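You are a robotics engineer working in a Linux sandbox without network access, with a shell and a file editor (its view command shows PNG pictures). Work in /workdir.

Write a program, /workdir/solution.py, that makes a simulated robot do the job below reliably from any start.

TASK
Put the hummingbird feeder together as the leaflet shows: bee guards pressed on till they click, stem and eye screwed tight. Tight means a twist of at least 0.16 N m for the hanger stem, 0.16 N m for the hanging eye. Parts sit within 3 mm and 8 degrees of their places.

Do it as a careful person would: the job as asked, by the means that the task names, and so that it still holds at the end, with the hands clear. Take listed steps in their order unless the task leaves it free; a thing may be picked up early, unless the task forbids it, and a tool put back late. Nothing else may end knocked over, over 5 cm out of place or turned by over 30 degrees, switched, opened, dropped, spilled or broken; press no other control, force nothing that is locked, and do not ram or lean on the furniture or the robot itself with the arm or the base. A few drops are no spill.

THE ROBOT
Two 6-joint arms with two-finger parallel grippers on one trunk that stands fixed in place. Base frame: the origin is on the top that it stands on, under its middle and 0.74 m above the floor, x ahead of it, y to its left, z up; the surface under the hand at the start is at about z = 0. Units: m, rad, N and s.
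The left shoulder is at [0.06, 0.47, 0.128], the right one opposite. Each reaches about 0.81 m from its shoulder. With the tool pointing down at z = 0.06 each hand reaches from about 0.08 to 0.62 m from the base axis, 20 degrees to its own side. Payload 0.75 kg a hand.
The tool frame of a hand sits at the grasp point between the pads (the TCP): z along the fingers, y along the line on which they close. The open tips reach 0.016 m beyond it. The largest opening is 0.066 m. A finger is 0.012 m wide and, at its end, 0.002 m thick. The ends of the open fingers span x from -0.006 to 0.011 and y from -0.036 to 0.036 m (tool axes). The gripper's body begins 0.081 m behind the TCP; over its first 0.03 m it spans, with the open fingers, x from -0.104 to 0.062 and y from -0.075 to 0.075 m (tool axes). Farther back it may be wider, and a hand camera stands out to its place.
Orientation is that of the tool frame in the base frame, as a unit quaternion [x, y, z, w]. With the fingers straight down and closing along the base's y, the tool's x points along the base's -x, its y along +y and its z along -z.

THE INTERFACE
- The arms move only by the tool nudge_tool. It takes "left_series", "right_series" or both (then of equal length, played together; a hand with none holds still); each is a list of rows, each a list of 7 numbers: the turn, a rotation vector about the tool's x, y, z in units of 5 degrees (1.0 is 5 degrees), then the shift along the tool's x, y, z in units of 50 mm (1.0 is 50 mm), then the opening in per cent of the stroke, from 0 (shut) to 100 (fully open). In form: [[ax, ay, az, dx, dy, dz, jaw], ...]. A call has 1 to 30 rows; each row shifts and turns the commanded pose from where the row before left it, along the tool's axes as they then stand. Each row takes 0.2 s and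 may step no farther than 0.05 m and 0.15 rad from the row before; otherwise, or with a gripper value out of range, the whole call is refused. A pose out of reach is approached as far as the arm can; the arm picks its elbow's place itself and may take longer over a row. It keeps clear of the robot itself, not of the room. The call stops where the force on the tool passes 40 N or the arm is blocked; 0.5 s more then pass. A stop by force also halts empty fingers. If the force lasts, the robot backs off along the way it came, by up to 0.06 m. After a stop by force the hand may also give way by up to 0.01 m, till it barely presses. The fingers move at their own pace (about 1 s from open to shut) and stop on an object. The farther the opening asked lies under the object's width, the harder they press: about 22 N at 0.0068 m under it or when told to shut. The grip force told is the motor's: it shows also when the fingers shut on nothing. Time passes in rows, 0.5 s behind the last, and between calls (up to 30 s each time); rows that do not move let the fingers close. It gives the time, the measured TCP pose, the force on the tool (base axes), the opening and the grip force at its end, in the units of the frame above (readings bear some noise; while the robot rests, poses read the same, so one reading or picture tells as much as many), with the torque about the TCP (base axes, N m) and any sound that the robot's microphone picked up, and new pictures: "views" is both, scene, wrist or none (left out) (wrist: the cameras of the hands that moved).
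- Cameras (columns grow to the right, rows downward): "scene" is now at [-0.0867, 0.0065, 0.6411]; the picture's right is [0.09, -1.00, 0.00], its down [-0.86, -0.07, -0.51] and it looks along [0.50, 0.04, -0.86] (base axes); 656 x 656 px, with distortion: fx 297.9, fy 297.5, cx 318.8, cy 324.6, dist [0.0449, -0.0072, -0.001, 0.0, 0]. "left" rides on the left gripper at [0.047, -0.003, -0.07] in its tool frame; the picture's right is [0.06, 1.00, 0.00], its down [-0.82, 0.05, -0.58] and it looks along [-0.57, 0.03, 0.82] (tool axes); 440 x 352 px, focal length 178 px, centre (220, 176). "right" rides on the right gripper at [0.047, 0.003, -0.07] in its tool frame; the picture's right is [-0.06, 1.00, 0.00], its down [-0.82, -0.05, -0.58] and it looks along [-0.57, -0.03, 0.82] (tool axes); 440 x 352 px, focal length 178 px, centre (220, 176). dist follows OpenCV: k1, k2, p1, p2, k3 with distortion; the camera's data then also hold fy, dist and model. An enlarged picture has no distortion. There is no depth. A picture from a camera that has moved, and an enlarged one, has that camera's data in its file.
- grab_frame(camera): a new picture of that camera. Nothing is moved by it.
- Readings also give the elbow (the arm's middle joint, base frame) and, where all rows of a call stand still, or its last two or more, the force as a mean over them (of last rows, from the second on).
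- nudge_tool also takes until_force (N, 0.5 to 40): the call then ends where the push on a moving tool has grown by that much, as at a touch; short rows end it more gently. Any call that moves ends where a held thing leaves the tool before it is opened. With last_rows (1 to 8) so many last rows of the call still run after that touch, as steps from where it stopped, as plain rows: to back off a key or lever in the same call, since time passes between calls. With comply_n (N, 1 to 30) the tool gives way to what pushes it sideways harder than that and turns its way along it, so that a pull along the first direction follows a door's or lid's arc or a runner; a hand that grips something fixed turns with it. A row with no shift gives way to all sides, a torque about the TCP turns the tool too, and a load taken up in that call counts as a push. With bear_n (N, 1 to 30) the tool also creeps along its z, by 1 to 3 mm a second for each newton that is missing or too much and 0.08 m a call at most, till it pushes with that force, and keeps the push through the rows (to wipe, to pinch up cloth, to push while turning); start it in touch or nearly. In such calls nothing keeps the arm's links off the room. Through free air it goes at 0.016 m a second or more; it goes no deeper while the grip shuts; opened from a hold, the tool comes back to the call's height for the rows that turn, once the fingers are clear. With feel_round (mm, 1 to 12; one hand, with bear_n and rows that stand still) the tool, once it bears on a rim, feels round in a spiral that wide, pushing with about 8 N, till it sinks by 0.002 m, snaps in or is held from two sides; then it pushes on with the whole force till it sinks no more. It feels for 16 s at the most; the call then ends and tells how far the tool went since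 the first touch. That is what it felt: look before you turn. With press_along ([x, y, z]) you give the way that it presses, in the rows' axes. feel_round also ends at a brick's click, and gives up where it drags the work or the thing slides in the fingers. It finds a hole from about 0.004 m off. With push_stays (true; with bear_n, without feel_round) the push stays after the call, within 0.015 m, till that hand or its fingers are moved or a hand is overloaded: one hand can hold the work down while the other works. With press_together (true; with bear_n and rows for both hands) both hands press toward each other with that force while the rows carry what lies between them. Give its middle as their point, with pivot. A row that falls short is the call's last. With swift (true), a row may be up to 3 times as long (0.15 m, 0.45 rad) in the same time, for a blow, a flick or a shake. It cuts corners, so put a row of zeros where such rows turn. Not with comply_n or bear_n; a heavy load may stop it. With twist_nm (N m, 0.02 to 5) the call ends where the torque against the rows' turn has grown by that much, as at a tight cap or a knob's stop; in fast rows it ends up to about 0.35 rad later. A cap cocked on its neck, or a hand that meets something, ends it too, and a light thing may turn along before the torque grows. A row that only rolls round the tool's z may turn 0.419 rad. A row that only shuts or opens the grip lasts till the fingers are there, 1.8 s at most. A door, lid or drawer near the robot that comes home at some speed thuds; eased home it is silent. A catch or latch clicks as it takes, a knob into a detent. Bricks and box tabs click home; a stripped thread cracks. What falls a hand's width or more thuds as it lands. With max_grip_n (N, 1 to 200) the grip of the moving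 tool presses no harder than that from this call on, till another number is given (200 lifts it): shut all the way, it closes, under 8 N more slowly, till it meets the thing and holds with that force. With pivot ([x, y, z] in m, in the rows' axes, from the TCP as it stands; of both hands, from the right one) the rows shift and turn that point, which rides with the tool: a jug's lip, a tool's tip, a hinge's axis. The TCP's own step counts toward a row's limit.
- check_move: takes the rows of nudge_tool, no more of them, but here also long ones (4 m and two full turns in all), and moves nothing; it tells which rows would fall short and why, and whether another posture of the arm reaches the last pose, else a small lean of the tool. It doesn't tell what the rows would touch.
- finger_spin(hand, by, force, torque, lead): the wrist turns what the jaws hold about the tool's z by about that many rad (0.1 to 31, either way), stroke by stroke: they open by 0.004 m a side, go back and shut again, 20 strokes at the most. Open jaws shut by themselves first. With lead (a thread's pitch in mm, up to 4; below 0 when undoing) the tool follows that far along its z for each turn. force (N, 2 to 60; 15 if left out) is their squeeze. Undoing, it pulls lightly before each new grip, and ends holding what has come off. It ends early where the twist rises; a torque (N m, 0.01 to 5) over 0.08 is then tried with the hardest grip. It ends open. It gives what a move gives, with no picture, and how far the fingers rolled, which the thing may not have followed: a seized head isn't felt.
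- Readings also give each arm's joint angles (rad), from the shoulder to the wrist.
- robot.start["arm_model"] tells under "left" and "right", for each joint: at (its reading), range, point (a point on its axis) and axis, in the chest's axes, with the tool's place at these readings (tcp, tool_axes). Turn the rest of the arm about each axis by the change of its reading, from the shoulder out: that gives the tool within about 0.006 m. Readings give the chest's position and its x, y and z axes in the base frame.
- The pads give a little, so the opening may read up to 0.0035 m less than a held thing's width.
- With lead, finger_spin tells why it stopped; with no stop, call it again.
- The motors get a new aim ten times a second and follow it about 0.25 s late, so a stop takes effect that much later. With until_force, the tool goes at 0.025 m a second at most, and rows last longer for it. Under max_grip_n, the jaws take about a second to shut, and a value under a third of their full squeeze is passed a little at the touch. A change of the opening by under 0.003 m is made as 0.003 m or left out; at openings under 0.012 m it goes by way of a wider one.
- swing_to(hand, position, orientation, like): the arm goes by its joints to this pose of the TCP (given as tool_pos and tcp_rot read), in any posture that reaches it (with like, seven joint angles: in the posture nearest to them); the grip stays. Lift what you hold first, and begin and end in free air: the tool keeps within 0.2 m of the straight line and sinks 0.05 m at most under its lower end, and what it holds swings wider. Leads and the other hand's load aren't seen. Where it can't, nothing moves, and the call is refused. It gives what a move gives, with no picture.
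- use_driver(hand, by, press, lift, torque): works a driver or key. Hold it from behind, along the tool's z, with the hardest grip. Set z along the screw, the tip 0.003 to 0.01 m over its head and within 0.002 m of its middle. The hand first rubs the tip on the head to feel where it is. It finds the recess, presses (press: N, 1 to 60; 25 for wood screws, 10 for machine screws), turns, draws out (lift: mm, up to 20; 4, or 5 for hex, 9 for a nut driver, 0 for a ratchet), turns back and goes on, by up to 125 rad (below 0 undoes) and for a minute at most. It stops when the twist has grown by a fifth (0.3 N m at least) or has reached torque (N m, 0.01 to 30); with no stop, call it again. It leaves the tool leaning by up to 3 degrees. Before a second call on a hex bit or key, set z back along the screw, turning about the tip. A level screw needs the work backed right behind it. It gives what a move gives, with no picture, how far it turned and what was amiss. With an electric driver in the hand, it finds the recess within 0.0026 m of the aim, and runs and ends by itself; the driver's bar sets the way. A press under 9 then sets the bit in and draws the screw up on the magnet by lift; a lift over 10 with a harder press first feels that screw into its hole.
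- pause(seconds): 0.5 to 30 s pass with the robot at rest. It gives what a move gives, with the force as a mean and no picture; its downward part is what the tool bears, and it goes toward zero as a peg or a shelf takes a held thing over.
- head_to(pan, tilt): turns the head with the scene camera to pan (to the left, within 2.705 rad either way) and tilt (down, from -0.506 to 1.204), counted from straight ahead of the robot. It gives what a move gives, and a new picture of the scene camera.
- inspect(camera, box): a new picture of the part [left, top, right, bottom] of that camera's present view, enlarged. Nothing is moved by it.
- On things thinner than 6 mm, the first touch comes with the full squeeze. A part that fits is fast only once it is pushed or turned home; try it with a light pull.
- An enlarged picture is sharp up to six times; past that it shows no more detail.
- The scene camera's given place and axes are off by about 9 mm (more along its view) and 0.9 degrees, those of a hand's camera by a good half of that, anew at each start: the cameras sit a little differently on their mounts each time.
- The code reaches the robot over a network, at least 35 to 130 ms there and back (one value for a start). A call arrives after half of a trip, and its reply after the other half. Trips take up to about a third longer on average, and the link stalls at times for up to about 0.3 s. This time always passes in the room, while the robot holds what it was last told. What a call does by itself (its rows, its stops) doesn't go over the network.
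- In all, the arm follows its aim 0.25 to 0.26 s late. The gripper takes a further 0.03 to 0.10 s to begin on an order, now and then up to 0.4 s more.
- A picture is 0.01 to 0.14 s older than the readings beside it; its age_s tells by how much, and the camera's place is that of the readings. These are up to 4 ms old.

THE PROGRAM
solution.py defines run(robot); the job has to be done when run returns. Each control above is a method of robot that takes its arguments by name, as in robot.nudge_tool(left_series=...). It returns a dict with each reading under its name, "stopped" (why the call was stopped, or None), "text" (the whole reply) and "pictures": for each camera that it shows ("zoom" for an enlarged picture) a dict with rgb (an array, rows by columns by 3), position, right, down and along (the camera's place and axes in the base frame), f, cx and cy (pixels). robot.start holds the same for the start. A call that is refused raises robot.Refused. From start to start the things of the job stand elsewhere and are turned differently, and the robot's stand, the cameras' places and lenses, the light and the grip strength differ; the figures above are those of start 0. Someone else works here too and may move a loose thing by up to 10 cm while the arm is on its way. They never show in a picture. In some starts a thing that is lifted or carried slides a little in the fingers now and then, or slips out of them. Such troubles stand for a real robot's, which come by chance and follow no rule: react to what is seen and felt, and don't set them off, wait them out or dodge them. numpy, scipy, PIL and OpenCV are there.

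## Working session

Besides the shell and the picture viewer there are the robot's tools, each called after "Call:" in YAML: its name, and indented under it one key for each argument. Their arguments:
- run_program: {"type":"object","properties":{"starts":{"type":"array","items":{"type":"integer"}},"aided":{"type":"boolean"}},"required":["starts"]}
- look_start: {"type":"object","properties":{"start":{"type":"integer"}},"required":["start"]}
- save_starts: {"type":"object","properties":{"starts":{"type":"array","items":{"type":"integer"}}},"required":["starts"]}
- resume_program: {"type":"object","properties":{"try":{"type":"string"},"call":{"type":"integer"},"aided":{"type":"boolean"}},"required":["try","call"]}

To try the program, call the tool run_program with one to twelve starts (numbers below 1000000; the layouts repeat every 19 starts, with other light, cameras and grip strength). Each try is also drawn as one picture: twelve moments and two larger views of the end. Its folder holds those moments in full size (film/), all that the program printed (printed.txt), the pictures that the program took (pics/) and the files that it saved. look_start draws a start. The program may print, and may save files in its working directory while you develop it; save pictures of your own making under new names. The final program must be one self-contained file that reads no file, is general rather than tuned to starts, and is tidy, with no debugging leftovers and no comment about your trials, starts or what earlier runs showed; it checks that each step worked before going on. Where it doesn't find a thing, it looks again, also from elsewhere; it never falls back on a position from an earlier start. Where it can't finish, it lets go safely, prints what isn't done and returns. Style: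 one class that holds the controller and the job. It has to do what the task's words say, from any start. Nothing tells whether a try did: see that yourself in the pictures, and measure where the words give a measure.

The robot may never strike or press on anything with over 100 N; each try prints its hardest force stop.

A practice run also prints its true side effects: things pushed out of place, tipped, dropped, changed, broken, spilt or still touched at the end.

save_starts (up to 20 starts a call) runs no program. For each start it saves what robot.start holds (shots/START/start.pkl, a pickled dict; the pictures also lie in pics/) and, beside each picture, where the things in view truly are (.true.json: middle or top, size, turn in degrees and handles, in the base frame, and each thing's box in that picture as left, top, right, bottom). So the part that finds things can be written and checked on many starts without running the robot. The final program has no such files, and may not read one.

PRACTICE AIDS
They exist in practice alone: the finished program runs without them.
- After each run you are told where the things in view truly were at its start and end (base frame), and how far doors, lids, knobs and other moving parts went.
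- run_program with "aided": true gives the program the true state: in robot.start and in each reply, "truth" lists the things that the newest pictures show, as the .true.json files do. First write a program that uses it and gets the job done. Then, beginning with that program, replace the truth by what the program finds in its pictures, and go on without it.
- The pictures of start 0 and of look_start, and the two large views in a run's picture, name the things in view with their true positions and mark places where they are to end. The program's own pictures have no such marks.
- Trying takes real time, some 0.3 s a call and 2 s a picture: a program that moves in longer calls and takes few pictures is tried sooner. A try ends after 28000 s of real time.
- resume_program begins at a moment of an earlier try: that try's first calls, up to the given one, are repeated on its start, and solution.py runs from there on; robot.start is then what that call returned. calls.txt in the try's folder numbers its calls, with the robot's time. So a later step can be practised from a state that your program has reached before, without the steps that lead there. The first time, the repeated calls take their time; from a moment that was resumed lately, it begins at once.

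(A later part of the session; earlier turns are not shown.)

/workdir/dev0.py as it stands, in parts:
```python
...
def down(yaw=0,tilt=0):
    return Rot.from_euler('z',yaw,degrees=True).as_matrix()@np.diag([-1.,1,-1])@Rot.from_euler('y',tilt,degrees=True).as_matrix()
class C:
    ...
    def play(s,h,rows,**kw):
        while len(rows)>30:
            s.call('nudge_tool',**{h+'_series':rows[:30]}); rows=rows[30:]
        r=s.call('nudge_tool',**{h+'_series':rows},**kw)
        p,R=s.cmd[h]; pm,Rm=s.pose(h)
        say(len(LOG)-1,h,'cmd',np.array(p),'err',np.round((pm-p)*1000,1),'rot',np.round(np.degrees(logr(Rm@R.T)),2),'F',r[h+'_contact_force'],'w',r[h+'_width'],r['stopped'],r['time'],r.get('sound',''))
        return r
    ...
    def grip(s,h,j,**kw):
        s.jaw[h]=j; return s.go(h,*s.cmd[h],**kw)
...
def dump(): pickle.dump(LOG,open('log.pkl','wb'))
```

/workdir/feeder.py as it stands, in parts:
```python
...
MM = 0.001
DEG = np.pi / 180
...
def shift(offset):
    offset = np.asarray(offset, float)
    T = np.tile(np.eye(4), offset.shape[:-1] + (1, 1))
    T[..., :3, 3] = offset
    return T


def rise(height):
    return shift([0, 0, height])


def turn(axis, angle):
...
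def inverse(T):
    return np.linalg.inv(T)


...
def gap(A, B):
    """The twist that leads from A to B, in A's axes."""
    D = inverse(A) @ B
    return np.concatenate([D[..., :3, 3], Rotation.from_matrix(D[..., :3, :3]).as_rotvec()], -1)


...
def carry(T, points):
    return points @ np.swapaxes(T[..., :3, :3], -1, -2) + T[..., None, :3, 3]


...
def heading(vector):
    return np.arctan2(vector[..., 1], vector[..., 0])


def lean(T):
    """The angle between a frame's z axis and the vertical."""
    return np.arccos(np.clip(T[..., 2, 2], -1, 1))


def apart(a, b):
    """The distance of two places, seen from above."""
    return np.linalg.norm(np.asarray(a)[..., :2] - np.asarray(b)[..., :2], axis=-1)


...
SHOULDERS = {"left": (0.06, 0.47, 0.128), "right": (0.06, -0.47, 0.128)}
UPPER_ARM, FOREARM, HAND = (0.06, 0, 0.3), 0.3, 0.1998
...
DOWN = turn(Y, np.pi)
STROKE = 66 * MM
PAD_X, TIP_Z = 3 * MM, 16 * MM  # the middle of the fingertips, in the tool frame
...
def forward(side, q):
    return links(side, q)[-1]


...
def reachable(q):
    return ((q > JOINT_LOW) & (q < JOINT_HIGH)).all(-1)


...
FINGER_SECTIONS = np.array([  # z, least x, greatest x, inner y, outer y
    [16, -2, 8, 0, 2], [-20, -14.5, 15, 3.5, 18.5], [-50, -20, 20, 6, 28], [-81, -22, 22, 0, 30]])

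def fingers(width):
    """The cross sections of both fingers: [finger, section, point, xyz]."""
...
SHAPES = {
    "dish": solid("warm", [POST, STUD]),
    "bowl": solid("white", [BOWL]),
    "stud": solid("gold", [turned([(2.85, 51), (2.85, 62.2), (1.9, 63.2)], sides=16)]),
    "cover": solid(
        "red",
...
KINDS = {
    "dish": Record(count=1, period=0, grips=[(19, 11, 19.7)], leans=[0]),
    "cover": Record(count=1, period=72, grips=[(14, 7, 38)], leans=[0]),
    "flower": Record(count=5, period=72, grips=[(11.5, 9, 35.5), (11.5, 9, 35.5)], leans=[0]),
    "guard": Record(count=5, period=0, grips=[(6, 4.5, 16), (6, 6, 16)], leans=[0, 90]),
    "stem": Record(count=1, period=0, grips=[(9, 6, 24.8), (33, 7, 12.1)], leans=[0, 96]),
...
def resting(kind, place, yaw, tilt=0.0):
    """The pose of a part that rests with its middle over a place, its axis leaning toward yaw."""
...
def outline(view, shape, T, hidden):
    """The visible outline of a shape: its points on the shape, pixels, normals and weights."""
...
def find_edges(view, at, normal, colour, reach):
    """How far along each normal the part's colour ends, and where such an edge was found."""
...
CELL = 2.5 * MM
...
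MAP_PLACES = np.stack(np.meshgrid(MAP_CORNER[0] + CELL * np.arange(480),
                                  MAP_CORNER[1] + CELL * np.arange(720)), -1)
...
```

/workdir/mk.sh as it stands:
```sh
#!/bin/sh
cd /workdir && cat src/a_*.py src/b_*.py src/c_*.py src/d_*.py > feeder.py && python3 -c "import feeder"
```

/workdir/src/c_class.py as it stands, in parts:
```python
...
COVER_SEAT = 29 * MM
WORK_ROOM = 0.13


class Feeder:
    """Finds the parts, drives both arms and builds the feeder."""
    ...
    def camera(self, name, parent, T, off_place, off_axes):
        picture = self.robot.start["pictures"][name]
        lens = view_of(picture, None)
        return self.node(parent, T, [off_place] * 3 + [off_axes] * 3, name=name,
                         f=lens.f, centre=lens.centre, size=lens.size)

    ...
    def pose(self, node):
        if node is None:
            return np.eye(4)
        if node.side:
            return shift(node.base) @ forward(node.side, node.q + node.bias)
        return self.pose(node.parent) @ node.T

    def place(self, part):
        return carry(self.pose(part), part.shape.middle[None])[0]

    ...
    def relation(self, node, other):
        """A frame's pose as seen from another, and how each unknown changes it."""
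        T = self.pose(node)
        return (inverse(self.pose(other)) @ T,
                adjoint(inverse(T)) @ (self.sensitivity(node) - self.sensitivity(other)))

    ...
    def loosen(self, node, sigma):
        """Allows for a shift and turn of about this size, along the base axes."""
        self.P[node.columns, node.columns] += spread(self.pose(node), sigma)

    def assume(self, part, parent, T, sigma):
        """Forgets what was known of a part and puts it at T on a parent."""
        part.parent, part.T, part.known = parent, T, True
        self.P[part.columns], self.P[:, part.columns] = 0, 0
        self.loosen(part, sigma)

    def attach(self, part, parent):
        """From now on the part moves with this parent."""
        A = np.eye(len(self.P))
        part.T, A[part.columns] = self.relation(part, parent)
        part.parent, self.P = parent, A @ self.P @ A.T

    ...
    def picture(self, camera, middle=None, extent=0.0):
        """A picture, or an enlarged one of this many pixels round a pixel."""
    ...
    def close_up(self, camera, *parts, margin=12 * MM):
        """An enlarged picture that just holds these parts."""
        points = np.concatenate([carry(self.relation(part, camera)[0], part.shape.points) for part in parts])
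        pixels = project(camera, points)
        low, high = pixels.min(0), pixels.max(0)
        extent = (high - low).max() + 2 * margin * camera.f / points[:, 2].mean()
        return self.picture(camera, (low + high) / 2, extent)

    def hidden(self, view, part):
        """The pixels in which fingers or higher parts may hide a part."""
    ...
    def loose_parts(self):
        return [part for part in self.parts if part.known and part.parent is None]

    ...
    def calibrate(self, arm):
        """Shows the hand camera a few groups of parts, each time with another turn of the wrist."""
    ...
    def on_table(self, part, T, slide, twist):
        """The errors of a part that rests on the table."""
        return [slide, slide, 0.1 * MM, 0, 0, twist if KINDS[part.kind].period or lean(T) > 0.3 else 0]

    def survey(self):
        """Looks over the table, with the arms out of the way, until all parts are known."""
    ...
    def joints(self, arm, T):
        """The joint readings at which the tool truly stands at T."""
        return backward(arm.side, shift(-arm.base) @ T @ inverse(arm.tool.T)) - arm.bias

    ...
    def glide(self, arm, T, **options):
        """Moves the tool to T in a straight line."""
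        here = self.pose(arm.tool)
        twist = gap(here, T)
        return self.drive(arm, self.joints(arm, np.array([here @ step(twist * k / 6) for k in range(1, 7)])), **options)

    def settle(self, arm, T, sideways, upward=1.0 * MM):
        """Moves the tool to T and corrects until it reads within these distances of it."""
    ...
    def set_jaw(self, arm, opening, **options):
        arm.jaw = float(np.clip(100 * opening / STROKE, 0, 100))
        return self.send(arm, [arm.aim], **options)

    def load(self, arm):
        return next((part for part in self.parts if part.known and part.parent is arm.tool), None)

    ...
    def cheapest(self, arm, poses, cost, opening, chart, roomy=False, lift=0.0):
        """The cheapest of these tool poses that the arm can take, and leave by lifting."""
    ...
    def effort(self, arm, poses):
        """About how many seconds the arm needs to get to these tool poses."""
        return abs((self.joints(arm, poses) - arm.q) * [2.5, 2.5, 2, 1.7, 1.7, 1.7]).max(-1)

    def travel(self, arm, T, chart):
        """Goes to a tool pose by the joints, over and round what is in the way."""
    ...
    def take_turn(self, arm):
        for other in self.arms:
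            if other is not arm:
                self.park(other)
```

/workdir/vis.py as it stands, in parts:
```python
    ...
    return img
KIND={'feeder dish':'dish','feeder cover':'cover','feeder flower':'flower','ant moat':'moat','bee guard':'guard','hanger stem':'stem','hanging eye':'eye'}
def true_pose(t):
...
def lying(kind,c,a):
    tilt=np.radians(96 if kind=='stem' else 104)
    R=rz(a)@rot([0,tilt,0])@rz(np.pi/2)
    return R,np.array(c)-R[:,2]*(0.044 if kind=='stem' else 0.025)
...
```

View /workdir/v/a.png

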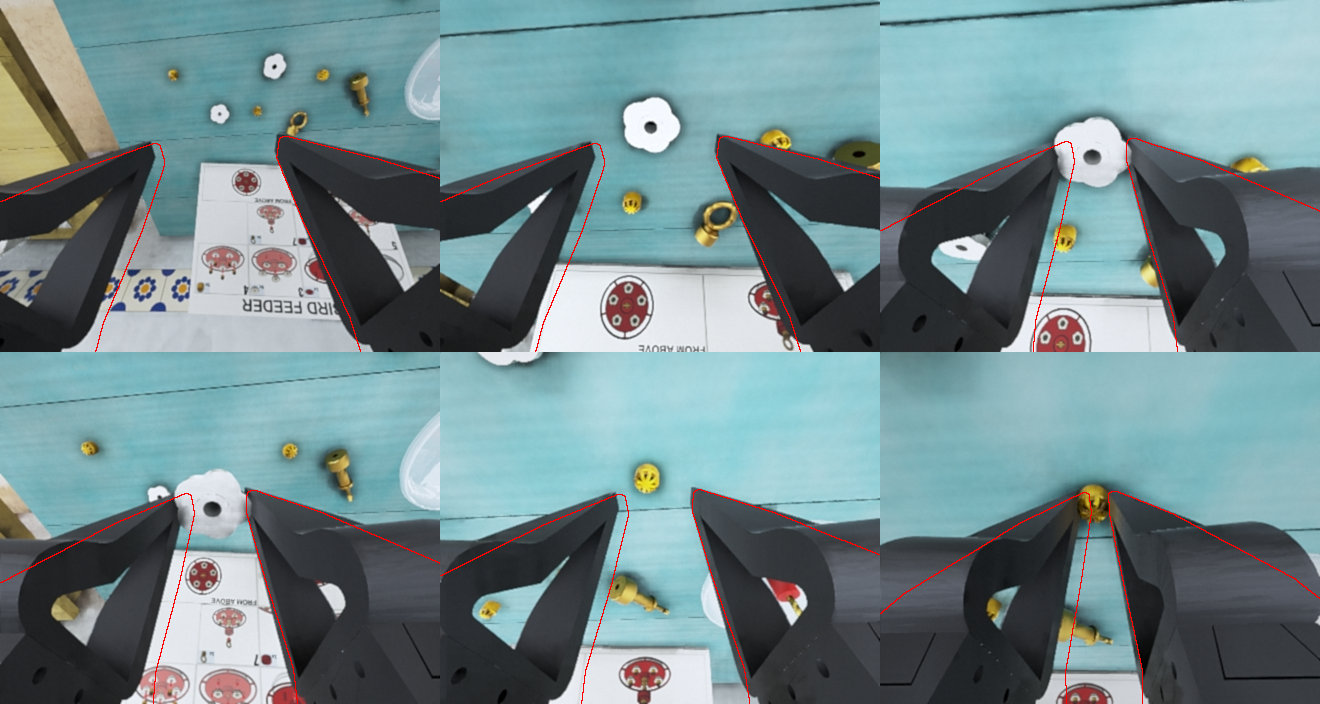

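```bash
cd /workdir && python3 - <<'E'
s=open('src/a_geometry.py').read()
s=s.replace("[16, -2, 8, 0, 2], [-20, -14.5, 15, 3.5, 18.5], [-50, -20, 20, 6, 28], [-81, -22, 22, 0, 30]])","[16, -2, 8, 0, 2], [-20, -14.5, 15, 3.5, 18.5], [-45, -20, 23, 5, 42], [-81, -22, 24, 0, 42]])")
s+='''

def grasps(kind, T, tilts):
    """The tool poses that grip a part at T with level fingers, and the width that they grip."""
    lies = bool(lean(T) > 0.3)
    height, depth, width = np.array(KINDS[kind].grips[lies]) * MM
    if lies:
        yaws = heading(T[:3, 2]) + np.array([0, np.pi])
    else:
        first, pitch = {"flower": (18, 36), "eye": (0, 180)}.get(kind, (0, 15))
        yaws = heading(T[:3, 0]) + np.arange(first, 360, pitch) * DEG
    yaw, tilt = (grid.ravel() for grid in np.meshgrid(yaws, np.array(tilts) * DEG))
    poses = (shift((T @ rise(height))[:3, 3]) @ turn(Z, yaw) @ DOWN @ turn(Y, tilt)
             @ shift([-PAD_X, 0, depth - TIP_Z]))
    tips = carry(poses, fingers(width)[:, 0].reshape(-1, 3))[..., 2].min(-1)
    floor = carry(T, SHAPES[kind].points)[:, 2].min() + 1.5 * MM
    poses[:, 2, 3] += np.maximum(floor - tips, 0)
    return poses, width
'''
open('src/a_geometry.py','w').write(s)
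E
cat > src/d_job.py <<'E'

    # ------------------------------------------------------------ picking up and putting down

    def lift_for(self, part):
        """How far the fingers have to rise from a grip to be clear of the part."""
        return max(0.04, np.ptp(carry(self.pose(part), part.shape.points)[:, 2]) + 0.012)

    def choices(self, part, tilts, chart):
        """For each tilt and arm the handiest grasp of a part, as (cost, arm, tool pose)."""
        found = []
        for rank, tilt in enumerate(tilts):
            poses, width = grasps(part.kind, self.pose(part), [tilt])
            for arm in self.arms:
                stretch = apart(poses[:, :3, 3] - HAND * poses[:, :3, 2], SHOULDERS[arm.side])
                cost = self.effort(arm, poses) + 40 * np.maximum(stretch - 0.52, 0) + 2 * arm.parked + 3 * rank
                best = self.cheapest(arm, poses, cost, min(width + 16 * MM, STROKE), chart, lift=self.lift_for(part))
                if best is not None:
                    found.append((cost[best], arm, poses[best]))
        return sorted(found, key=lambda choice: choice[0])

    def pick(self, arm, part, grasp):
        """Grips and lifts a part; if that fails, the part has to be found anew."""
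        self.take_turn(arm)
        hold, lift = inverse(self.pose(part)) @ grasp, rise(self.lift_for(part))
        width = grasps(part.kind, self.pose(part), [0])[1]
        arm.jaw = 100.0
        if not self.travel(arm, lift @ grasp, self.chart()):
            return False
        self.loosen(part, self.on_table(part, self.pose(part), 1.5 * MM, 2 * DEG))
        for _ in range(3):
            part.known = bool(self.observe(self.picture(arm.camera), part))
            grasp = self.pose(part) @ hold
            if not part.known or apart(self.pose(arm.tool)[:3, 3], grasp[:3, 3]) < 5 * MM:
                break
            self.glide(arm, lift @ grasp)
        if not part.known:
            return False
        arm.jaw = min(100.0, 100 * (width + 16 * MM) / STROKE)
        self.glide(arm, rise(2 * MM) @ grasp, pace=0.6)
        self.settle(arm, grasp, 0.8 * MM, 0.7 * MM)
        self.set_jaw(arm, 0)
        if -5.5 * MM < arm.width - width < 2.5 * MM:
            self.attach(part, arm.tool)
            part.T = shift([0, -carry(part.T, part.shape.middle[None])[0, 1], 0]) @ part.T
            self.loosen(part, [0.7 * MM, 0.7 * MM, 0.2 * MM, 0.7 * DEG, 0.7 * DEG, 4 * DEG])
            self.look_at_load(arm)
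        else:
            part.known = False
            self.set_jaw(arm, width + 16 * MM)
        self.glide(arm, rise(0.04) @ self.pose(arm.tool) if part.known else lift @ grasp, pace=0.6)
        return part.known

    def look_at_load(self, arm):
        part = self.load(arm)
        view = self.picture(arm.camera) if part is self.cover else self.close_up(arm.camera, part, margin=7 * MM)
        return self.observe(view, part)

    def free_spots(self, part):
        """Places with room round them, within easy reach and off the work place, the best first."""
        taken = self.chart(part).tight > 2 * MM
        room = cv2.distanceTransform((~taken).astype(np.uint8), cv2.DIST_L2, 5) * CELL
        spots, room = MAP_PLACES[::10, ::10].reshape(-1, 2), room[::10, ::10].ravel()
        stretch = np.minimum(*(apart(spots, shoulder) for shoulder in SHOULDERS.values()))
        good = ((room > 0.04) & (abs(stretch - 0.37) < 0.13) & (spots[:, 0] > 0.1) & (abs(spots[:, 1]) < 0.5)
                & (apart(spots, self.work_place) > WORK_ROOM + 0.05))
        cost = apart(spots, self.place(part)) + 0.5 * apart(spots, self.work_place) - 6 * np.minimum(room, 0.08)
        return np.c_[spots, np.zeros(len(spots))][good][np.argsort(cost[good])]

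    def berth(self, arm, part, in_hand, spots, tilt, chart):
        """A resting pose on one of the spots to which this grip can bring a part, or None.
        A part that stays lying is laid so that it can be stood up from there."""
        yaws = np.arange(0, 360, 20) * DEG
        for spot in spots:
            rests = resting(part.kind, spot, yaws, tilt)
            if tilt:
                rests = np.concatenate([rests, rests @ turn(Z, np.pi)])
            poses = rests @ inverse(in_hand)
            q = self.joints(arm, poses)
            cost = self.effort(arm, poses) + 2 * abs(q[:, 3]) + 8 * np.maximum(0.8 - q[:, 4], 0)
            cost[poses[:, 2, 2] > -0.2] = np.inf
            for k in np.flatnonzero(np.isfinite(cost) & reachable(q)) if tilt else ():
                next_grasps = grasps(part.kind, rests[k], [STAND_UP_TILTS[0]])[0][1:]
                if all(self.cheapest(other, next_grasps, np.zeros(1), STROKE, chart, lift=0.04) is None
                       for other in self.arms):
                    cost[k] = np.inf
            best = self.cheapest(arm, poses, cost, STROKE, chart, lift=0.05)
            if best is not None:
                return rests[best]
        return None

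    def relay(self, part, spots=None):
        """Puts a part down upright on a handier spot; where one move can't do that, lying."""
        spots = self.free_spots(part)[:40] if spots is None else spots
        chart, tilt = self.chart(part), lean(self.pose(part))
        ways = [(0.0, TILTS)] if tilt < 0.3 else [(0.0, STAND_UP_TILTS), (tilt, TILTS)]
        for goal, tilts in ways:
            for _, arm, grasp in self.choices(part, tilts, chart):
                rest = self.berth(arm, part, inverse(grasp) @ self.pose(part), spots, goal, chart)
                if rest is not None:
                    return self.pick(arm, part, grasp) and self.put_down(arm, part, rest)
        return False

    def put_down(self, arm, part, rest):
        chart = self.chart()
        self.travel(arm, rise(0.04) @ rest @ inverse(part.T), chart)
        self.look_at_load(arm)
        goal = rest @ inverse(part.T)
        self.glide(arm, rise(3 * MM) @ goal, pace=0.6)
        self.settle(arm, rise(3 * MM) @ goal, 2 * MM)
        self.glide(arm, rise(-1.5 * MM) @ goal, pace=0.3, free=False)
        rest = shift(np.r_[(self.pose(part) - rest)[:2, 3], 0]) @ rest
        self.set_jaw(arm, arm.width + 24 * MM)
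        self.assume(part, None, rest, self.on_table(part, rest, 2 * MM, 3 * DEG))
        self.glide(arm, rise(0.05) @ goal, pace=0.6)
        return True

    # ------------------------------------------------------------ the steps

    def choose_work_place(self):
        """A place that both arms reach well, with as few parts in the way as can be."""
        spots = np.concatenate([MAP_PLACES[::2, ::2].reshape(-1, 2), self.place(self.dish)[None, :2]])
        stretch = np.maximum(*(apart(spots, shoulder) for shoulder in SHOULDERS.values()))
        cost = 15 * stretch + 1.0 * (apart(spots, self.place(self.dish)) > 0)
        cost[(stretch > 0.525) | (spots[:, 0] < 0.19)] = np.inf
        for part in self.parts[1:]:
            cost += self.in_the_way(part, spots, 4 * MM) * (2 if part is self.cover else 1)
        return np.r_[spots[cost.argmin()], 0]

    def in_the_way(self, part, place, margin=0.0):
        need = 0.19 if part is self.cover else WORK_ROOM + max(part.shape.radius - 0.018, 0)
        return apart(place, self.place(part)) < need + margin

    def prepare(self):
        """Step 1: the dish stands on the work place, with room round it."""
        for _ in range(12):
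            if not all(part.known for part in self.parts):
                self.survey()
            blocking = [part for part in self.parts[1:] if self.in_the_way(part, self.work_place)]
            if blocking:
                self.relay(blocking[0])
            elif apart(self.place(self.dish), self.work_place) > 12 * MM:
                self.relay(self.dish, [self.work_place])
            else:
                return True
        return False

    def fetch(self, kind):
        """Picks up a part of this kind upright, with the fingers straight down.  Gives the arm."""
        for _ in range(8):
            if not all(part.known for part in self.parts):
                self.survey()
            parts = [part for part in self.loose_parts() if part.kind == kind and not part.fitted]
            direct = [choice + (part,) for part in parts if lean(self.pose(part)) < 0.3
                      for choice in self.choices(part, [0], self.chart(part))]
            if direct:
                _, arm, grasp, part = min(direct, key=lambda choice: choice[0])
                if self.pick(arm, part, grasp):
                    return arm
            elif parts:
                self.relay(parts[0])
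        return None

    def start(self):
        self.survey()
        for arm in self.arms[::-1]:
            self.calibrate(arm)
        self.work_place = self.choose_work_place()


def run(robot):
    Feeder(robot).build()
E
python3 - <<'E'
s=open('/workdir/src/c_class.py').read()
s=s.replace("WORK_ROOM = 0.13\n","WORK_ROOM = 0.13\nTILTS = (0, 12, -12, 24, -24, 36, -36)\nSTAND_UP_TILTS = (34, 38, 30)\n")
open('/workdir/src/c_class.py','w').write(s)
E
./mk.sh; python3 -c "
from feeder import *
np.set_printoptions(precision=3,suppress=True)
T=resting('stem',np.array([0.3,0,0]),0.0,96*DEG); print(T)
p,w=grasps('stem',T,[34]); print(p)
print(resting('eye',np.array([0.3,0,0]),0.0,104*DEG))
"
cat > dev.py <<'E'
import sys,os,pickle,time,traceback,numpy as np,cv2
sys.path.insert(0,'/workdir')
import feeder as F
from feeder import *
np.set_printoptions(precision=2,suppress=True,linewidth=200)
cv2.setNumThreads(1)
NAMES={'feeder dish':'dish','feeder cover':'cover','feeder flower':'flower','ant moat':'moat','bee guard':'guard','hanger stem':'stem','hanging eye':'eye'}
OUT=[None]
def say(*a):
    if OUT[0] is None: OUT[0]=open('dev.txt','w')
    print(*a,file=OUT[0],flush=True)
class Tap:
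    def __init__(s,robot,n=0):
        s.r=robot; s.start=robot.start; s.Refused=robot.Refused; s.n=n; s.last=dict(robot.start)
        s.f=open('tape.pkl','wb'); pickle.dump(('start',{},dict(robot.start),n),s.f)
    def __getattr__(s,name):
        def call(**kw):
            s.n+=1
            try: r=getattr(s.r,name)(**kw)
            except s.Refused as e:
                pickle.dump((name,kw,str(e),s.n),s.f); say(s.n,'REFUSED',name,e); raise
            pickle.dump((name,kw,dict(r),s.n),s.f); s.f.flush(); s.last.update(r); s.reply=r
            return r
        return call
def tape(path):
    with open(path,'rb') as f:
        while True:
            try: yield pickle.load(f)
            except EOFError: return
class End(BaseException): pass
class Replay:
    class Refused(Exception): pass
    def __init__(s,folder,n=0):
        s.it=tape(folder+'/tape.pkl'); _,_,s.start,s.n=next(s.it); s.last=dict(s.start)
        while s.n<n:
            _,_,r,s.n=next(s.it)
            if isinstance(r,dict): s.last.update(r)
    def __getattr__(s,name):
        def call(**kw):
            try: nm,k,r,s.n=next(s.it)
            except StopIteration: raise End('tape over')
            if nm!=name: raise End(f'diverged at {s.n}: {name} vs {nm}')
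            if isinstance(r,str): raise s.Refused(r)
            s.last.update(r); s.reply=r; return r
        return call
def overlay(f,view,part,T0=None,scale=2):
    im=cv2.resize(np.clip(view.image,0,255).astype(np.uint8),None,fx=scale,fy=scale,interpolation=cv2.INTER_CUBIC) if not hasattr(view,'drawn') else view.drawn
    hid=f.hidden(view,part)
    for T,c in ((T0,(255,0,255)),(f.relation(part,view.camera)[0],(0,0,255))):
        if T is None: continue
        _,at,n,_=outline(view,part.shape,T,hid)
        for p in (at+0.5)*scale-0.5: cv2.circle(im,tuple(np.round(p*8).astype(int)),5,c,-1,cv2.LINE_AA,3)
    if len(at):
        off,ok=find_edges(view,at,n,part.shape.colour,2.5)
        for p in ((at+n*off[:,None])[ok]+0.5)*scale-0.5: cv2.circle(im,tuple(np.round(p*8).astype(int)),4,(0,255,0),-1,cv2.LINE_AA,3)
    view.drawn=im; return im
LASTFIT=[None]
_fit=F.fit_outline
def fit_(*a): LASTFIT[0]=r=_fit(*a); return r
F.fit_outline=fit_
class Dev(Feeder):
    DRAW=None; VERB=1
    def tag(s): return f'[{s.robot.n} {s.robot.last.get("time",0):.0f}s]'
    def nm(s,p): return p.kind+str([id(x) for x in s.parts].index(id(p)))
    def true(s,part):
        T=[t for t in s.robot.last.get('truth',[]) if NAMES.get(t['name'])==part.kind]
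        if not T: return None
        return min(T,key=lambda t:np.linalg.norm(t['centre']-s.place(part)))
    def observe(s,view,part,*a,**k):
        T0=s.relation(part,view.camera)[0]; LASTFIT[0]=None
        r=super().observe(view,part,*a,**k); f=LASTFIT[0]
        T1,J=s.relation(part,view.camera); d=gap(T0,T1); t=s.true(part)
        if r is not None or s.VERB>1:
            say(s.tag(),'  obs',view.camera.name,'z%.1f'%(view.f/view.camera.f),s.nm(part),r,'share %.2f/%d'%(f.share,f.total) if f else '','d',d[:3]*1000,np.round(d[3:]/DEG,1),*(('err',np.round((s.place(part)-t['centre'])*1000,1),'tilt',t['tilt']) if t else ()))
        if s.DRAW and s.DRAW(s.robot.n,r): cv2.imwrite(f'/workdir/v/o{s.robot.n:04d}.png',overlay(s,view,part,T0)[...,::-1])
        return r
    def drive(s,arm,path,*a,**k):
        r=super().drive(arm,path,*a,**k)
        e=(forward(arm.side,arm.q)-forward(arm.side,path[-1]))[:3,3]*1000
        if s.VERB>0 or r['stopped']: say(s.tag(),'  drive',arm.side[0],np.round(s.pose(arm.tool)[:3,3]*1000).astype(int),'e',np.round(e,1),'dq',np.round((arm.q-path[-1])*1000).astype(int),'lag',np.round((arm.aim-arm.q)*1000).astype(int),'F',r[arm.side+'_contact_force'],r['stopped'] or '')
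        return r
    def take_readings(s,r):
        extra={k:v for k,v in r.items() if not k.startswith(('left','right','chest','head')) and k not in('time','text','stopped','pictures','truth')}
        if extra: say(s.tag(),'  EXTRA',extra)
        return super().take_readings(r)
    def save(s,label=''):
        pickle.dump({k:v for k,v in s.__dict__.items() if k!='robot'},open(f'ck{s.robot.n}.pkl','wb')); say(s.tag(),'CHECKPOINT',label)
def show(s,x):
    if isinstance(x,Record): return x.side if getattr(x,'side',None) else s.nm(x) if hasattr(x,'kind') else '.'
    if isinstance(x,np.ndarray) and x.shape==(4,4): return '%s/%.0f'%(np.round(x[:3,3]*1000).astype(int),lean(x)/DEG)
    if isinstance(x,dict): return '{..}'
    return str(x)[:60]
def trace(name):
    if not hasattr(Feeder,name): return
    def f(s,*a,**k):
        say(s.tag(),name,*[show(s,x) for x in a]); t=time.process_time()
        r=getattr(super(Dev,s),name)(*a,**k)
        if r is not True: say(s.tag(),name,'->',show(s,r),'w',[round(a.width*1000,1) for a in s.arms])
        return r
    setattr(Dev,name,f)
for n in 'survey calibrate pick relay put_down fetch prepare'.split(): trace(n)
def make(robot,ck=None):
    if ck:
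        s=Dev.__new__(Dev); s.__dict__.update(pickle.load(open(ck,'rb'))); n=int(os.path.basename(ck)[2:-4])
        s.robot=Tap(robot,n) if not isinstance(robot,Replay) else robot
        return s
    return Dev(Tap(robot) if not isinstance(robot,Replay) else robot)
def calib(s):
    for a in s.arms:
        sd=np.sqrt(np.diag(s.P))*1000
        say(a.side,'bias',a.bias*1000,'sd',sd[a.columns][:6],'base',a.base*1000,'mount',a.camera.T[:3,3]*1000,'sd',sd[a.camera.columns][:3])
E
cat > solution.py <<'E'
import sys; sys.path.insert(0,'/workdir')
from dev import *
def run(robot):
    s=make(robot)
    s.start(); calib(s); say('work',s.work_place*1000); s.save('start')
    s.prepare(); s.save('prepared')
    print(s.fetch('cover') is not None); s.save('cover held'); calib(s)
E
```

```text
[[-0.     0.105  0.995  0.256]
 [ 1.     0.     0.     0.   ]
 [-0.     0.995 -0.105  0.014]
 [ 0.     0.     0.     1.   ]]
[[[-0.829  0.    -0.559  0.297]
  [ 0.     1.     0.     0.   ]
  [ 0.559  0.    -0.829  0.017]
  [ 0.     0.     0.     1.   ]]

 [[ 0.829 -0.     0.559  0.282]
  [-0.    -1.    -0.     0.   ]
  [ 0.559  0.    -0.829  0.017]
  [ 0.     0.     0.     1.   ]]]
[[-0.     0.242  0.97   0.276]
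 [ 1.     0.     0.     0.   ]
 [-0.     0.97  -0.242  0.014]
 [ 0.     0.     0.     1.   ]]
```

```bash
cd /workdir && python3 - <<'E'
s=open('src/d_job.py').read()
s=s.replace("[STAND_UP_TILTS[0]])[0][1:]","STAND_UP_TILTS[:1])[0][:1]")
old=s[s.index("        found = []\n        for rank"):s.index("        return sorted(found")]
new='''        found, T = [], self.pose(part)
        for rank, tilt in enumerate(tilts):
            alike, width = grasps(part.kind, T, [tilt])
            for poses in alike[:, None] if lean(T) > 0.3 else [alike]:
                for arm in self.arms:
                    stretch = apart(poses[:, :3, 3] - HAND * poses[:, :3, 2], SHOULDERS[arm.side])
                    cost = self.effort(arm, poses) + 40 * np.maximum(stretch - 0.52, 0) + 2 * arm.parked + 3 * rank
                    best = self.cheapest(arm, poses, cost, min(width + 16 * MM, STROKE), chart, lift=self.lift_for(part))
                    if best is not None:
                        found.append((cost[best], arm, poses[best]))
'''
s=s.replace(old,new)
open('src/d_job.py','w').write(s)
E
./mk.sh
```

```text
(no output)
```

Call:
run_program:
  starts: [0,8,12]
  aided: true

```text
start 0: the program ran to its end; ended at 118 s after 78 calls; force stops 0; side effects: feeder cover is still touched; picture: runs/008_start0/film.png
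truly, at the start (base frame, m): feeder dish middle [0.252, 0.021, 0.032], turned -129.0 degrees; feeder cover middle [0.306, 0.296, 0.014], turned -171.0 degrees; feeder flower middle [0.46, -0.256, 0.008], turned 16.0 degrees; feeder flower middle [0.5, -0.053, 0.008], turned -91.0 degrees; feeder flower middle [0.062, -0.091, 0.008], turned -105.0 degrees; feeder flower middle [0.368, -0.228, 0.008], turned 55.0 degrees; feeder flower middle [0.434, 0.032, 0.008], turned -47.0 degrees; ant moat middle [0.579, 0.007, 0.012], turned -152.0 degrees; bee guard middle [0.411, -0.177, 0.008], turned -137.0 degrees; bee guard middle [0.477, 0.13, 0.008], turned -136.0 degrees; bee guard middle [0.431, 0.144, 0.008], turned 34.0 degrees; bee guard middle [0.282, -0.19, 0.008], turned -135.0 degrees; bee guard middle [0.424, -0.094, 0.008], turned 68.0 degrees; hanger stem middle [0.604, 0.112, 0.01], turned 145.0 degrees; hanging eye middle [0.37, -0.347, 0.008], turned 109.0 degrees; hummingbird feeder leaflet middle [0.652, -0.274, 0.133], turned -89.0 degrees
truly, at the end (base frame, m): feeder dish middle [0.191, -0.009, 0.032], turned -103.0 degrees; feeder cover middle [0.305, 0.296, 0.052], turned -171.0 degrees; feeder flower middle [0.46, -0.256, 0.008], turned 16.0 degrees; feeder flower middle [0.5, -0.053, 0.008], turned -91.0 degrees; feeder flower middle [0.062, -0.091, 0.008], turned -105.0 degrees; feeder flower middle [0.368, -0.228, 0.008], turned 55.0 degrees; feeder flower middle [0.434, 0.032, 0.008], turned -47.0 degrees; ant moat middle [0.579, 0.007, 0.012], turned -152.0 degrees; bee guard middle [0.411, -0.177, 0.008], turned -137.0 degrees; bee guard middle [0.477, 0.13, 0.008], turned -136.0 degrees; bee guard middle [0.431, 0.144, 0.008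], turned 34.0 degrees; bee guard middle [0.282, -0.19, 0.008], turned -135.0 degrees; bee guard middle [0.424, -0.094, 0.008], turned 68.0 degrees; hanger stem middle [0.604, 0.112, 0.01], turned 145.0 degrees; hanging eye middle [0.37, -0.347, 0.008], turned 109.0 degrees
True

start 8: the program ran to its end; ended at 116 s after 84 calls; force stops 0; side effects: feeder cover is still touched; picture: runs/008_start8/film.png
truly, at the start (base frame, m): feeder dish middle [0.532, 0.357, 0.032], turned -104.0 degrees; feeder cover middle [0.268, 0.331, 0.014], turned -168.0 degrees; feeder flower middle [0.342, -0.107, 0.008], turned 161.0 degrees; feeder flower middle [0.413, -0.009, 0.008], turned 3.0 degrees; feeder flower middle [0.259, -0.154, 0.008], turned -176.0 degrees; feeder flower middle [0.126, -0.249, 0.008], turned -124.0 degrees; feeder flower middle [0.45, -0.175, 0.008], turned 111.0 degrees; ant moat middle [0.255, -0.007, 0.012], turned 41.0 degrees; bee guard middle [0.316, -0.293, 0.008], turned 41.0 degrees; bee guard middle [0.243, -0.364, 0.008], turned -23.0 degrees; bee guard middle [0.467, -0.349, 0.008], turned 149.0 degrees; bee guard middle [0.43, -0.077, 0.008], turned 144.0 degrees; bee guard middle [0.317, -0.207, 0.008], turned 157.0 degrees; hanger stem middle [0.487, 0.013, 0.01], turned -80.0 degrees; hanging eye middle [0.537, 0.225, 0.008], turned 87.0 degrees; hummingbird feeder leaflet middle [0.66, -0.283, 0.133], turned -97.0 degrees
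truly, at the end (base frame, m): feeder dish middle [0.193, 0.002, 0.032], turned 150.0 degrees; feeder cover middle [0.267, 0.331, 0.054], turned -171.0 degrees; feeder flower middle [0.342, -0.107, 0.008], turned 161.0 degrees; feeder flower middle [0.413, -0.009, 0.008], turned 3.0 degrees; feeder flower middle [0.259, -0.154, 0.008], turned -176.0 degrees; feeder flower middle [0.126, -0.249, 0.008], turned -124.0 degrees; feeder flower middle [0.45, -0.175, 0.008], turned 111.0 degrees; ant moat middle [0.351, 0.103, 0.012], turned 99.0 degrees; bee guard middle [0.316, -0.293, 0.008], turned 41.0 degrees; bee guard middle [0.243, -0.364, 0.008], turned -23.0 degrees; bee guard middle [0.467, -0.349, 0.008], turned 149.0 degrees; bee guard middle [0.43, -0.077, 0.008], turned 144.0 degrees; bee guard middle [0.317, -0.207, 0.008], turned 157.0 degrees; hanger stem middle [0.487, 0.013, 0.01], turned -80.0 degrees; hanging eye middle [0.537, 0.225, 0.008], turned 87.0 degrees
True

start 12: the program crashed; ended at 87 s after 65 calls; force stops 0; side effects: none; picture: runs/008_start12/film.png
truly, at the start (base frame, m): feeder dish middle [0.372, 0.002, 0.032], turned -87.0 degrees; feeder cover middle [0.392, 0.373, 0.014], turned 134.0 degrees; feeder flower middle [0.186, -0.172, 0.008], turned 58.0 degrees; feeder flower middle [0.343, -0.305, 0.008], turned -41.0 degrees; feeder flower middle [0.167, -0.347, 0.008], turned 135.0 degrees; feeder flower middle [0.554, 0.107, 0.008], turned 37.0 degrees; feeder flower middle [0.416, -0.405, 0.008], turned 171.0 degrees; ant moat middle [0.362, 0.176, 0.012], turned 17.0 degrees; bee guard middle [0.342, -0.484, 0.008], turned 166.0 degrees; bee guard middle [0.262, -0.12, 0.008], turned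 22.0 degrees; bee guard middle [0.295, 0.126, 0.008], turned -169.0 degrees; bee guard middle [0.363, -0.216, 0.008], turned -50.0 degrees; bee guard middle [0.418, -0.33, 0.008], turned 18.0 degrees; hanger stem middle [0.406, -0.135, 0.01], turned 35.0 degrees; hanging eye middle [0.449, -0.248, 0.008], turned -120.0 degrees; hummingbird feeder leaflet middle [0.651, -0.261, 0.133], turned -96.0 degrees
truly, at the end (base frame, m): feeder dish middle [0.185, -0.002, 0.032], turned -106.0 degrees; feeder cover middle [0.392, 0.373, 0.014], turned 134.0 degrees; feeder flower middle [0.186, -0.172, 0.008], turned 58.0 degrees; feeder flower middle [0.343, -0.305, 0.008], turned -41.0 degrees; feeder flower middle [0.167, -0.347, 0.008], turned 135.0 degrees; feeder flower middle [0.554, 0.107, 0.008], turned 37.0 degrees; feeder flower middle [0.416, -0.405, 0.008], turned 171.0 degrees; ant moat middle [0.362, 0.176, 0.012], turned 17.0 degrees; bee guard middle [0.342, -0.484, 0.008], turned 166.0 degrees; bee guard middle [0.262, -0.12, 0.008], turned 22.0 degrees; bee guard middle [0.295, 0.126, 0.008], turned -169.0 degrees; bee guard middle [0.363, -0.216, 0.008], turned -50.0 degrees; bee guard middle [0.418, -0.33, 0.008], turned 18.0 degrees; hanger stem middle [0.406, -0.135, 0.01], turned 35.0 degrees; hanging eye middle [0.449, -0.248, 0.008], turned -120.0 degrees
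Traceback (most recent call last):
  File "solution.py", line 6, in run
    s.prepare(); s.save('prepared')
    ~~~~~~~~~^^
  File "/workdir/dev.py", line 97, in f
    r=getattr(super(Dev,s),name)(*a,**k)
  File "/workdir/feeder.py", line 1116, in prepare
    self.relay(self.dish, [self.work_place])
    ~~~~~~~~~~^^^^^^^^^^^^^^^^^^^^^^^^^^^^^^
  File "/workdir/dev.py", line 97, in f
    r=getattr(super(Dev,s),name)(*a,**k)
  File "/workdir/feeder.py", line 1074, in relay
    return self.pick(arm, part, grasp) and self.put_down(arm, part, rest)
                                           ~~~~~~~~~~~~~^^^^^^^^^^^^^^^^^
  File "/workdir/dev.py", line 97, in f
    r=getattr(super(Dev,s),name)(*a,**k)
  File "/workdir/feeder.py", line 1088, in put_down
    self.glide(arm, rise(0.05) @ goal, pace=0.6)
    ~~~~~~~~~~^^^^^^^^^^^^^^^^^^^^^^^^^^^^^^^^^^
  File "/workdir/feeder.py", line 868, in glide
    return self.drive(arm, self.joints(arm, np.array([here @ step(twist * k / 6) for k in range(1, 7)])), **options)
           ~~~~~~~~~~^^^^^^^^^^^^^^^^^^^^^^^^^^^^^^^^^^^^^^^^^^^^^^^^^^^^^^^^^^^^^^^^^^^^^^^^^^^^^^^^^^^^^^^^^^^^^^^
  File "/workdir/dev.py", line 78, in drive
    r=super().drive(arm,path,*a,**k)
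  File "/workdir/feeder.py", line 857, in drive
    reply = self.send(arm, aims, **options)
  File "/workdir/feeder.py", line 828, in send
    reply = self.take_readings(self.robot.nudge_tool(**series, **options))
                               ~~~~~~~~~~~~~~~~~~~~~^^^^^^^^^^^^^^^^^^^^^
  File "/workdir/dev.py", line 19, in call
    try: r=getattr(s.r,name)(**kw)
           ~~~~~~~~~~~~~~~~~^^^^^^
Refused: row 1 steps farther than a row can; nothing moved
```

```bash
cd /workdir; wc -l src/*; cut -c1-190 runs/008_start12/dev.txt | grep -v "obs right z1.0.*True\|obs left z1.0.*True" | head -70; grep -h "bias" runs/008*/dev.txt
```

```text
  258 src/a_geometry.py
  225 src/b_vision.py
  490 src/c_class.py
  172 src/d_job.py
 1145 total
[0 0s] survey
[1 2s]   drive l [258 470 250] e [-2.3 -0.3  0.2] dq [ -2 -12   7   0  -1  -2] lag [-3 -2  4  0  7 -3] F [2.6, 0.3, 0.5] 
[2 4s]   drive r [ 259 -469  250] e [-1.3  1.1  0.2] dq [ -3 -10   6   8  -4  -6] lag [-2 -4  5 -2 -2  0] F [0.9, 0.5, 1.1] 
[4 6s]   obs scene z4.0 cover1 True share 0.67/1335 d [-15.73   2.43  17.33] [-0.4 -0.1  0.4] err [ 8.1 12.2 -0.2] tilt 0
[4 6s]   obs scene z4.0 moat13 True share 0.95/128 d [-0.57 -0.34  0.04] [-0. -0. -0.] err [ 6.4 10.8  0. ] tilt 0
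[5 6s]   obs scene z4.0 dish0 True share 0.99/89 d [ 0.03 -0.07 -0.99] [ 0.1 -0.1  0. ] err [ 5.4 10.5  1.4] tilt 0
[5 6s]   obs scene z4.0 stem12 True share 0.93/154 d [ 1.07 -0.38 -0.27] [-0.  -2.2  0.3] err [ 5.2 10.6 -0.3] tilt 96
[5 6s]   obs scene z4.0 guard7 True share 0.98/47 d [ 0.34  0.11 -0.02] [ 0. -0. -0.] err [ 6.5 10.  -0. ] tilt 0
[5 6s]   obs scene z4.0 guard8 True share 0.98/47 d [ 0.17 -0.09 -0.09] [ 0. -0.  0.] err [ 5.5 10.5 -0. ] tilt 0
[5 6s]   obs scene z4.0 flower2 True share 0.85/79 d [-0.13 -0.19  0.1 ] [-0.  -0.   7.1] err [ 7.5 10.1 -0.7] tilt 0
[6 6s]   obs scene z4.0 eye14 True share 0.82/196 d [ 2.51 -1.82 -1.65] [-0.1 -5.1  1.2] err [ 5.3 10.5  0.2] tilt 104
[6 6s]   obs scene z4.0 guard9 True share 0.96/46 d [ 0.38 -0.35 -0.09] [ 0. -0.  0.] err [ 6.  10.8 -0. ] tilt 0
[6 6s]   obs scene z4.0 guard10 True share 0.93/46 d [ 0.37  0.12 -0.01] [ 0. -0. -0.] err [ 5.9  9.7 -0. ] tilt 0
[6 6s]   obs scene z4.0 flower3 True share 0.91/94 d [-0.01  0.07  0.23] [-0.  -0.  -3.6] err [ 5.8 11.3 -0.7] tilt 0
[6 6s]   obs scene z4.0 flower4 True share 0.91/90 d [-0.53 -0.08  0.04] [-0.   0.   0.1] err [ 5.8 11.1 -0.7] tilt 0
[7 6s]   obs scene z4.0 guard11 True share 0.86/50 d [ 0.19 -0.55 -0.14] [ 0. -0.  0.] err [ 5.7 11.8 -0. ] tilt 0
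[7 6s]   obs scene z4.0 flower5 True share 0.91/105 d [-0.34 -0.25 -0.36] [ 0.  -0.  -2.7] err [ 7.1 11.4 -0.8] tilt 0
[19 6s]   obs scene z4.0 flower6 True share 0.90/103 d [-0.22 -0.09 -0.22] [ 0.  -0.   3.4] err [ 6.7  9.1 -0.8] tilt 0
[19 6s] survey -> None w [66.1, 66.1]
[19 6s] calibrate right
[20 15s]   drive r [ 381 -222  139] e [ 0.8 -2.3 -0.9] dq [-1  2  1 -9  3  4] lag [ 6  2 -8  3 -4  0] F [-1.5, -1.3, -0.9] 
[22 19s]   drive r [ 342 -339  138] e [ 1.5  0.6 -2.1] dq [ 6  8 -3 -7 -7 10] lag [ -8 -12   8   5   2 -11] F [1.5, 1.5, -0.3] 
[24 23s]   drive r [ 379 -300  140] e [-1.4 -0.   0.5] dq [ 3 -1  0 -2  6  5] lag [  3   4  -8   5   0 -15] F [-2.5, -1.6, -0.4] 
[26 30s]   drive r [ 302 -221  140] e [ 1.5 -0.6 -0.3] dq [-1  0 -1 -5 -3 -6] lag [ 5  3 -7 10  3  5] F [-0.7, -1.0, 0.0] 
[28 34s]   drive r [ 379 -100  138] e [-0.5  0.1 -2.3] dq [ 1  4  2  1  0 -1] lag [ 4 -1 -8  5  3  7] F [-1.8, -2.8, -1.3] 
[29 34s] calibrate -> None w [66.1, 66.1]
[29 34s] calibrate left
[30 38s]   drive r [ 258 -469  250] e [-1.5  1.4  0. ] dq [ -6 -11   7  13  -4  -7] lag [-2 -1  1 -3  7 -8] F [0.7, -0.1, 1.3] 
[31 42s]   drive l [223 261 140] e [ 2.5  0.8 -0.3] dq [ -3   0   1  17  -6 -14] lag [ -1   4   3 -17   0   9] F [-0.3, 0.4, 1.1] 
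[33 45s]   drive l [343 105 137] e [ 3.   5.3 -3.1] dq [ 3  4  8 19  8 -8] lag [ -4   0 -15 -13   0   5] F [-0.9, 2.1, 0.0] 
[35 50s]   drive l [422 140 143] e [ 1.7 -0.2  2.7] dq [ 0  0 -8  6  3  9] lag [  5   0  -7 -12  -3  -4] F [-2.3, 1.8, -0.7] 
[38 58s]   drive l [382 141 139] e [ 1.7  0.9 -0.8] dq [ 1  4 -2  8  1 -3] lag [ -5  -4  -5 -12  -4   9] F [-1.9, 2.2, -1.0] 
[40 62s]   drive l [501 259 142] e [ 1.1 -0.6  2.4] dq [ 0 -1 -6 -2  1 -3] lag [  5  -2   1 -10  -5  12] F [-2.8, 0.0, 0.1] 
[41 62s] calibrate -> None w [66.1, 66.1]
left bias [ 10.46  -0.72   2.89 -33.51  10.9    0.38] sd [5.52 2.78 4.94 1.39 4.78 9.08] base [10.58  9.19  0.73] mount [ 47.81   1.92 -69.69] sd [0.64 0.69 0.87]
right bias [  8.9    3.71  -3.71 -34.08 -27.62  22.84] sd [5.55 3.3  4.04 1.47 4.06 8.99] base [ 0.81  7.94 -1.2 ] mount [ 44.67   5.94 -71.55] sd [0.54 0.64 0.77]
work [190.   0.   0.]
[41 62s] CHECKPOINT start
[41 62s] prepare
[41 62s] relay dish0 [array([0.19, 0.  , 0.  ])]
[41 62s] pick left dish0 [377  10  24]/180
[42 65s]   drive l [375  12  92] e [-1.4  1.7 -3.4] dq [-2  8 -3  4 13  3] lag [ -3 -10   5 -15 -12   9] F [-2.6, 4.2, -0.6] 
[44 67s]   drive l [379   8  31] e [ 2.8 -2.2  4.9] dq [  0   2 -21   7   8   5] lag [  5 -12  23 -17 -18   6] F [0.1, -0.8, 0.9] 
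[45 68s]   drive l [378   8  25] e [ 1.5 -2.2  0.8] dq [ 0  1 -5  0 -7  3] lag [  5 -13  18 -17 -10  -6] F [0.6, -1.2, 0.3] 
[46 69s]   drive l [375  13  19] e [-1.4  2.3 -4.8] dq [ 0  5  6  1  3 -4] lag [  6  -9  12 -19  -8   1] F [-2.2, 2.1, 2.4] 
[47 70s]   drive l [376  11  21] e [-0.6  0.8 -2.8] dq [ 0  3  3 -2  0 -1] lag [  5 -13   2 -15 -10  10] F [-1.5, 3.2, 0.1] 
[48 71s]   drive l [377  10  24] e [ 0.6 -0.7  0.1] dq [ 0  3 -6 -1  2  3] lag [ -4 -16   8 -14 -12   6] F [-2.3, 3.3, 0.1] 
[49 72s]   drive l [377  10  23] e [ 1.1 -0.6 -1.1] dq [-1  5 -6  5 -1 -7] lag [ -3 -21  17 -19  -9   1] F [0.9, -1.1, -0.3] 
[50 73s]   drive l [377  11  22] e [ 0.5  0.9 -2.5] dq [ 1  4  0  2  0 -3] lag [  4 -25  17 -18 -10  14] F [1.4, -3.1, -0.3] 
[52 74s]   obs left z2.3 dish0 True share 0.94/231 d [ 0.31 -0.31  0.69] [ 0.5  0.8 -0.2] err [7.7 7.3 1.5] tilt 0
[53 76s]   drive l [375  14  50] e [ -1.4   2.2 -11.9] dq [ 0 23 -3  1  8  1] lag [  4 -48  11 -14 -16   2] F [-0.1, -0.4, -2.1] 
[53 76s] put_down left dish0 [190   0   0]/0
[54 78s]   drive l [191   7  58] e [ 3.9  3.2 -3.5] dq [10  3  7 -1 -1 -5] lag [-13 -38  10 -18  -8   4] F [0.5, -3.6, -2.1] 
[55 78s]   obs left z2.3 dish0 True share 0.96/232 d [ 0.1  -0.06  0.32] [0.2 0.3 0. ] err [8.1 6.  2.2] tilt 0
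[56 79s]   drive l [190   6  57] e [ 3.4  3.1 32.6] dq [  9 -43 -43  -5  96  -2] lag [ -22   30   52  -14 -104    3] F [0.1, -2.4, -0.7] 
[57 80s]   drive l [190   7  56] e [ 3.2  4.1 32.1] dq [  9 -43 -41  -4  99  -3] lag [ -31   40   61  -10 -117    4] F [-0.1, 0.1, -1.6] 
[58 81s]   drive l [190   8  56] e [ 3.2  4.8 32.2] dq [ 10 -43 -41  -4 101  -2] lag [ -41   51   70   -6 -130    3] F [0.5, -1.0, -2.3] 
[59 82s]   drive l [190   8  56] e [ 3.1  4.8 32.3] dq [  9 -43 -41  -4 102  -2] lag [ -50   61   80   -3 -140    3] F [0.6, -0.4, -1.9] 
[60 83s]   drive l [190   8  57] e [ 3.1  4.8 32.4] dq [  9 -43 -41  -4 102  -2] lag [ -59   71   91    1 -150    3] F [0.6, 0.2, -2.6] 
[61 84s]   drive l [190   8  57] e [ 3.   4.7 32.5] dq [  8 -44 -40  -3 100  -4] lag [ -68   82  100    3 -159    5] F [0.6, -0.7, -1.9] 
[62 84s]   drive l [190   8  57] e [ 2.9  4.7 32.6] dq [  8 -44 -40  -3 101  -4] lag [ -76   92  110    5 -169   17] F [0.2, -0.4, -2.0] 
[63 85s]   drive l [190   8  57] e [ 2.9  4.7 37.2] dq [  8 -51 -45  -3 112  -1] lag [ -84  109  125    7 -191   18] F [-0.6, -0.1, -1.3] 
65 REFUSED nudge_tool row 1 steps farther than a row can; nothing moved
left bias [  3.68   2.82  -7.14 -28.07 -63.83  45.66] sd [6.52 4.43 5.4  1.71 4.88 9.63] base [-12.67  11.8    1.67] mount [ 45.56  -0.1  -68.48] sd [0.62 0.69 0.76]
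right bias [  3.53   6.36   3.05 -16.03 -16.92  24.75] sd [6.07 4.49 5.5  1.57 4.69 9.15] base [-3.51  9.59  1.34] mount [ 49.87   6.39 -74.12] sd [0.62 0.68 0.72]
left bias [  5.12  -4.08  -2.31 -27.62 -62.55  46.49] sd [6.33 2.55 4.64 1.59 3.69 9.45] base [-12.54  10.1   -0.68] mount [ 45.65   0.06 -68.52] sd [0.59 0.67 0.75]
right bias [  3.55   6.47   0.63 -15.5  -14.75  24.55] sd [5.96 4.33 5.23 1.5  4.32 9.09] base [-3.51  9.34  0.59] mount [ 49.76   6.37 -73.73] sd [0.6  0.66 0.7 ]
left bias [ 10.46  -0.72   2.89 -33.51  10.9    0.38] sd [5.52 2.78 4.94 1.39 4.78 9.08] base [10.58  9.19  0.73] mount [ 47.81   1.92 -69.69] sd [0.64 0.69 0.87]
right bias [  8.9    3.71  -3.71 -34.08 -27.62  22.84] sd [5.55 3.3  4.04 1.47 4.06 8.99] base [ 0.81  7.94 -1.2 ] mount [ 44.67   5.94 -71.55] sd [0.54 0.64 0.77]
left bias [ -4.22   4.54   2.32  -1.22   5.13 -44.44] sd [6.62 5.19 6.51 1.54 5.84 9.49] base [ 3.06 -2.34  2.62] mount [ 53.55  -1.07 -81.6 ] sd [0.65 0.97 1.11]
right bias [-20.09  -5.9   -1.79  69.51   7.69   8.01] sd [6.04 2.54 4.35 1.26 4.09 8.92] base [-0.63 -8.17 -2.73] mount [ 51.1    1.68 -75.42] sd [0.56 0.65 0.73]
left bias [ -3.63  -4.69   6.25  -1.04   6.11 -42.11] sd [6.07 1.78 4.42 1.34 4.09 8.97] base [ 3.59 -3.28 -1.36] mount [ 53.84  -1.13 -81.5 ] sd [0.61 0.8  0.93]
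right bias [-21.33  -5.83  -1.97  69.5    7.93   8.35] sd [5.92 2.53 4.35 1.26 4.09 8.91] base [-0.96 -7.98 -2.81] mount [ 51.09   1.7  -75.45] sd [0.56 0.65 0.73]
```

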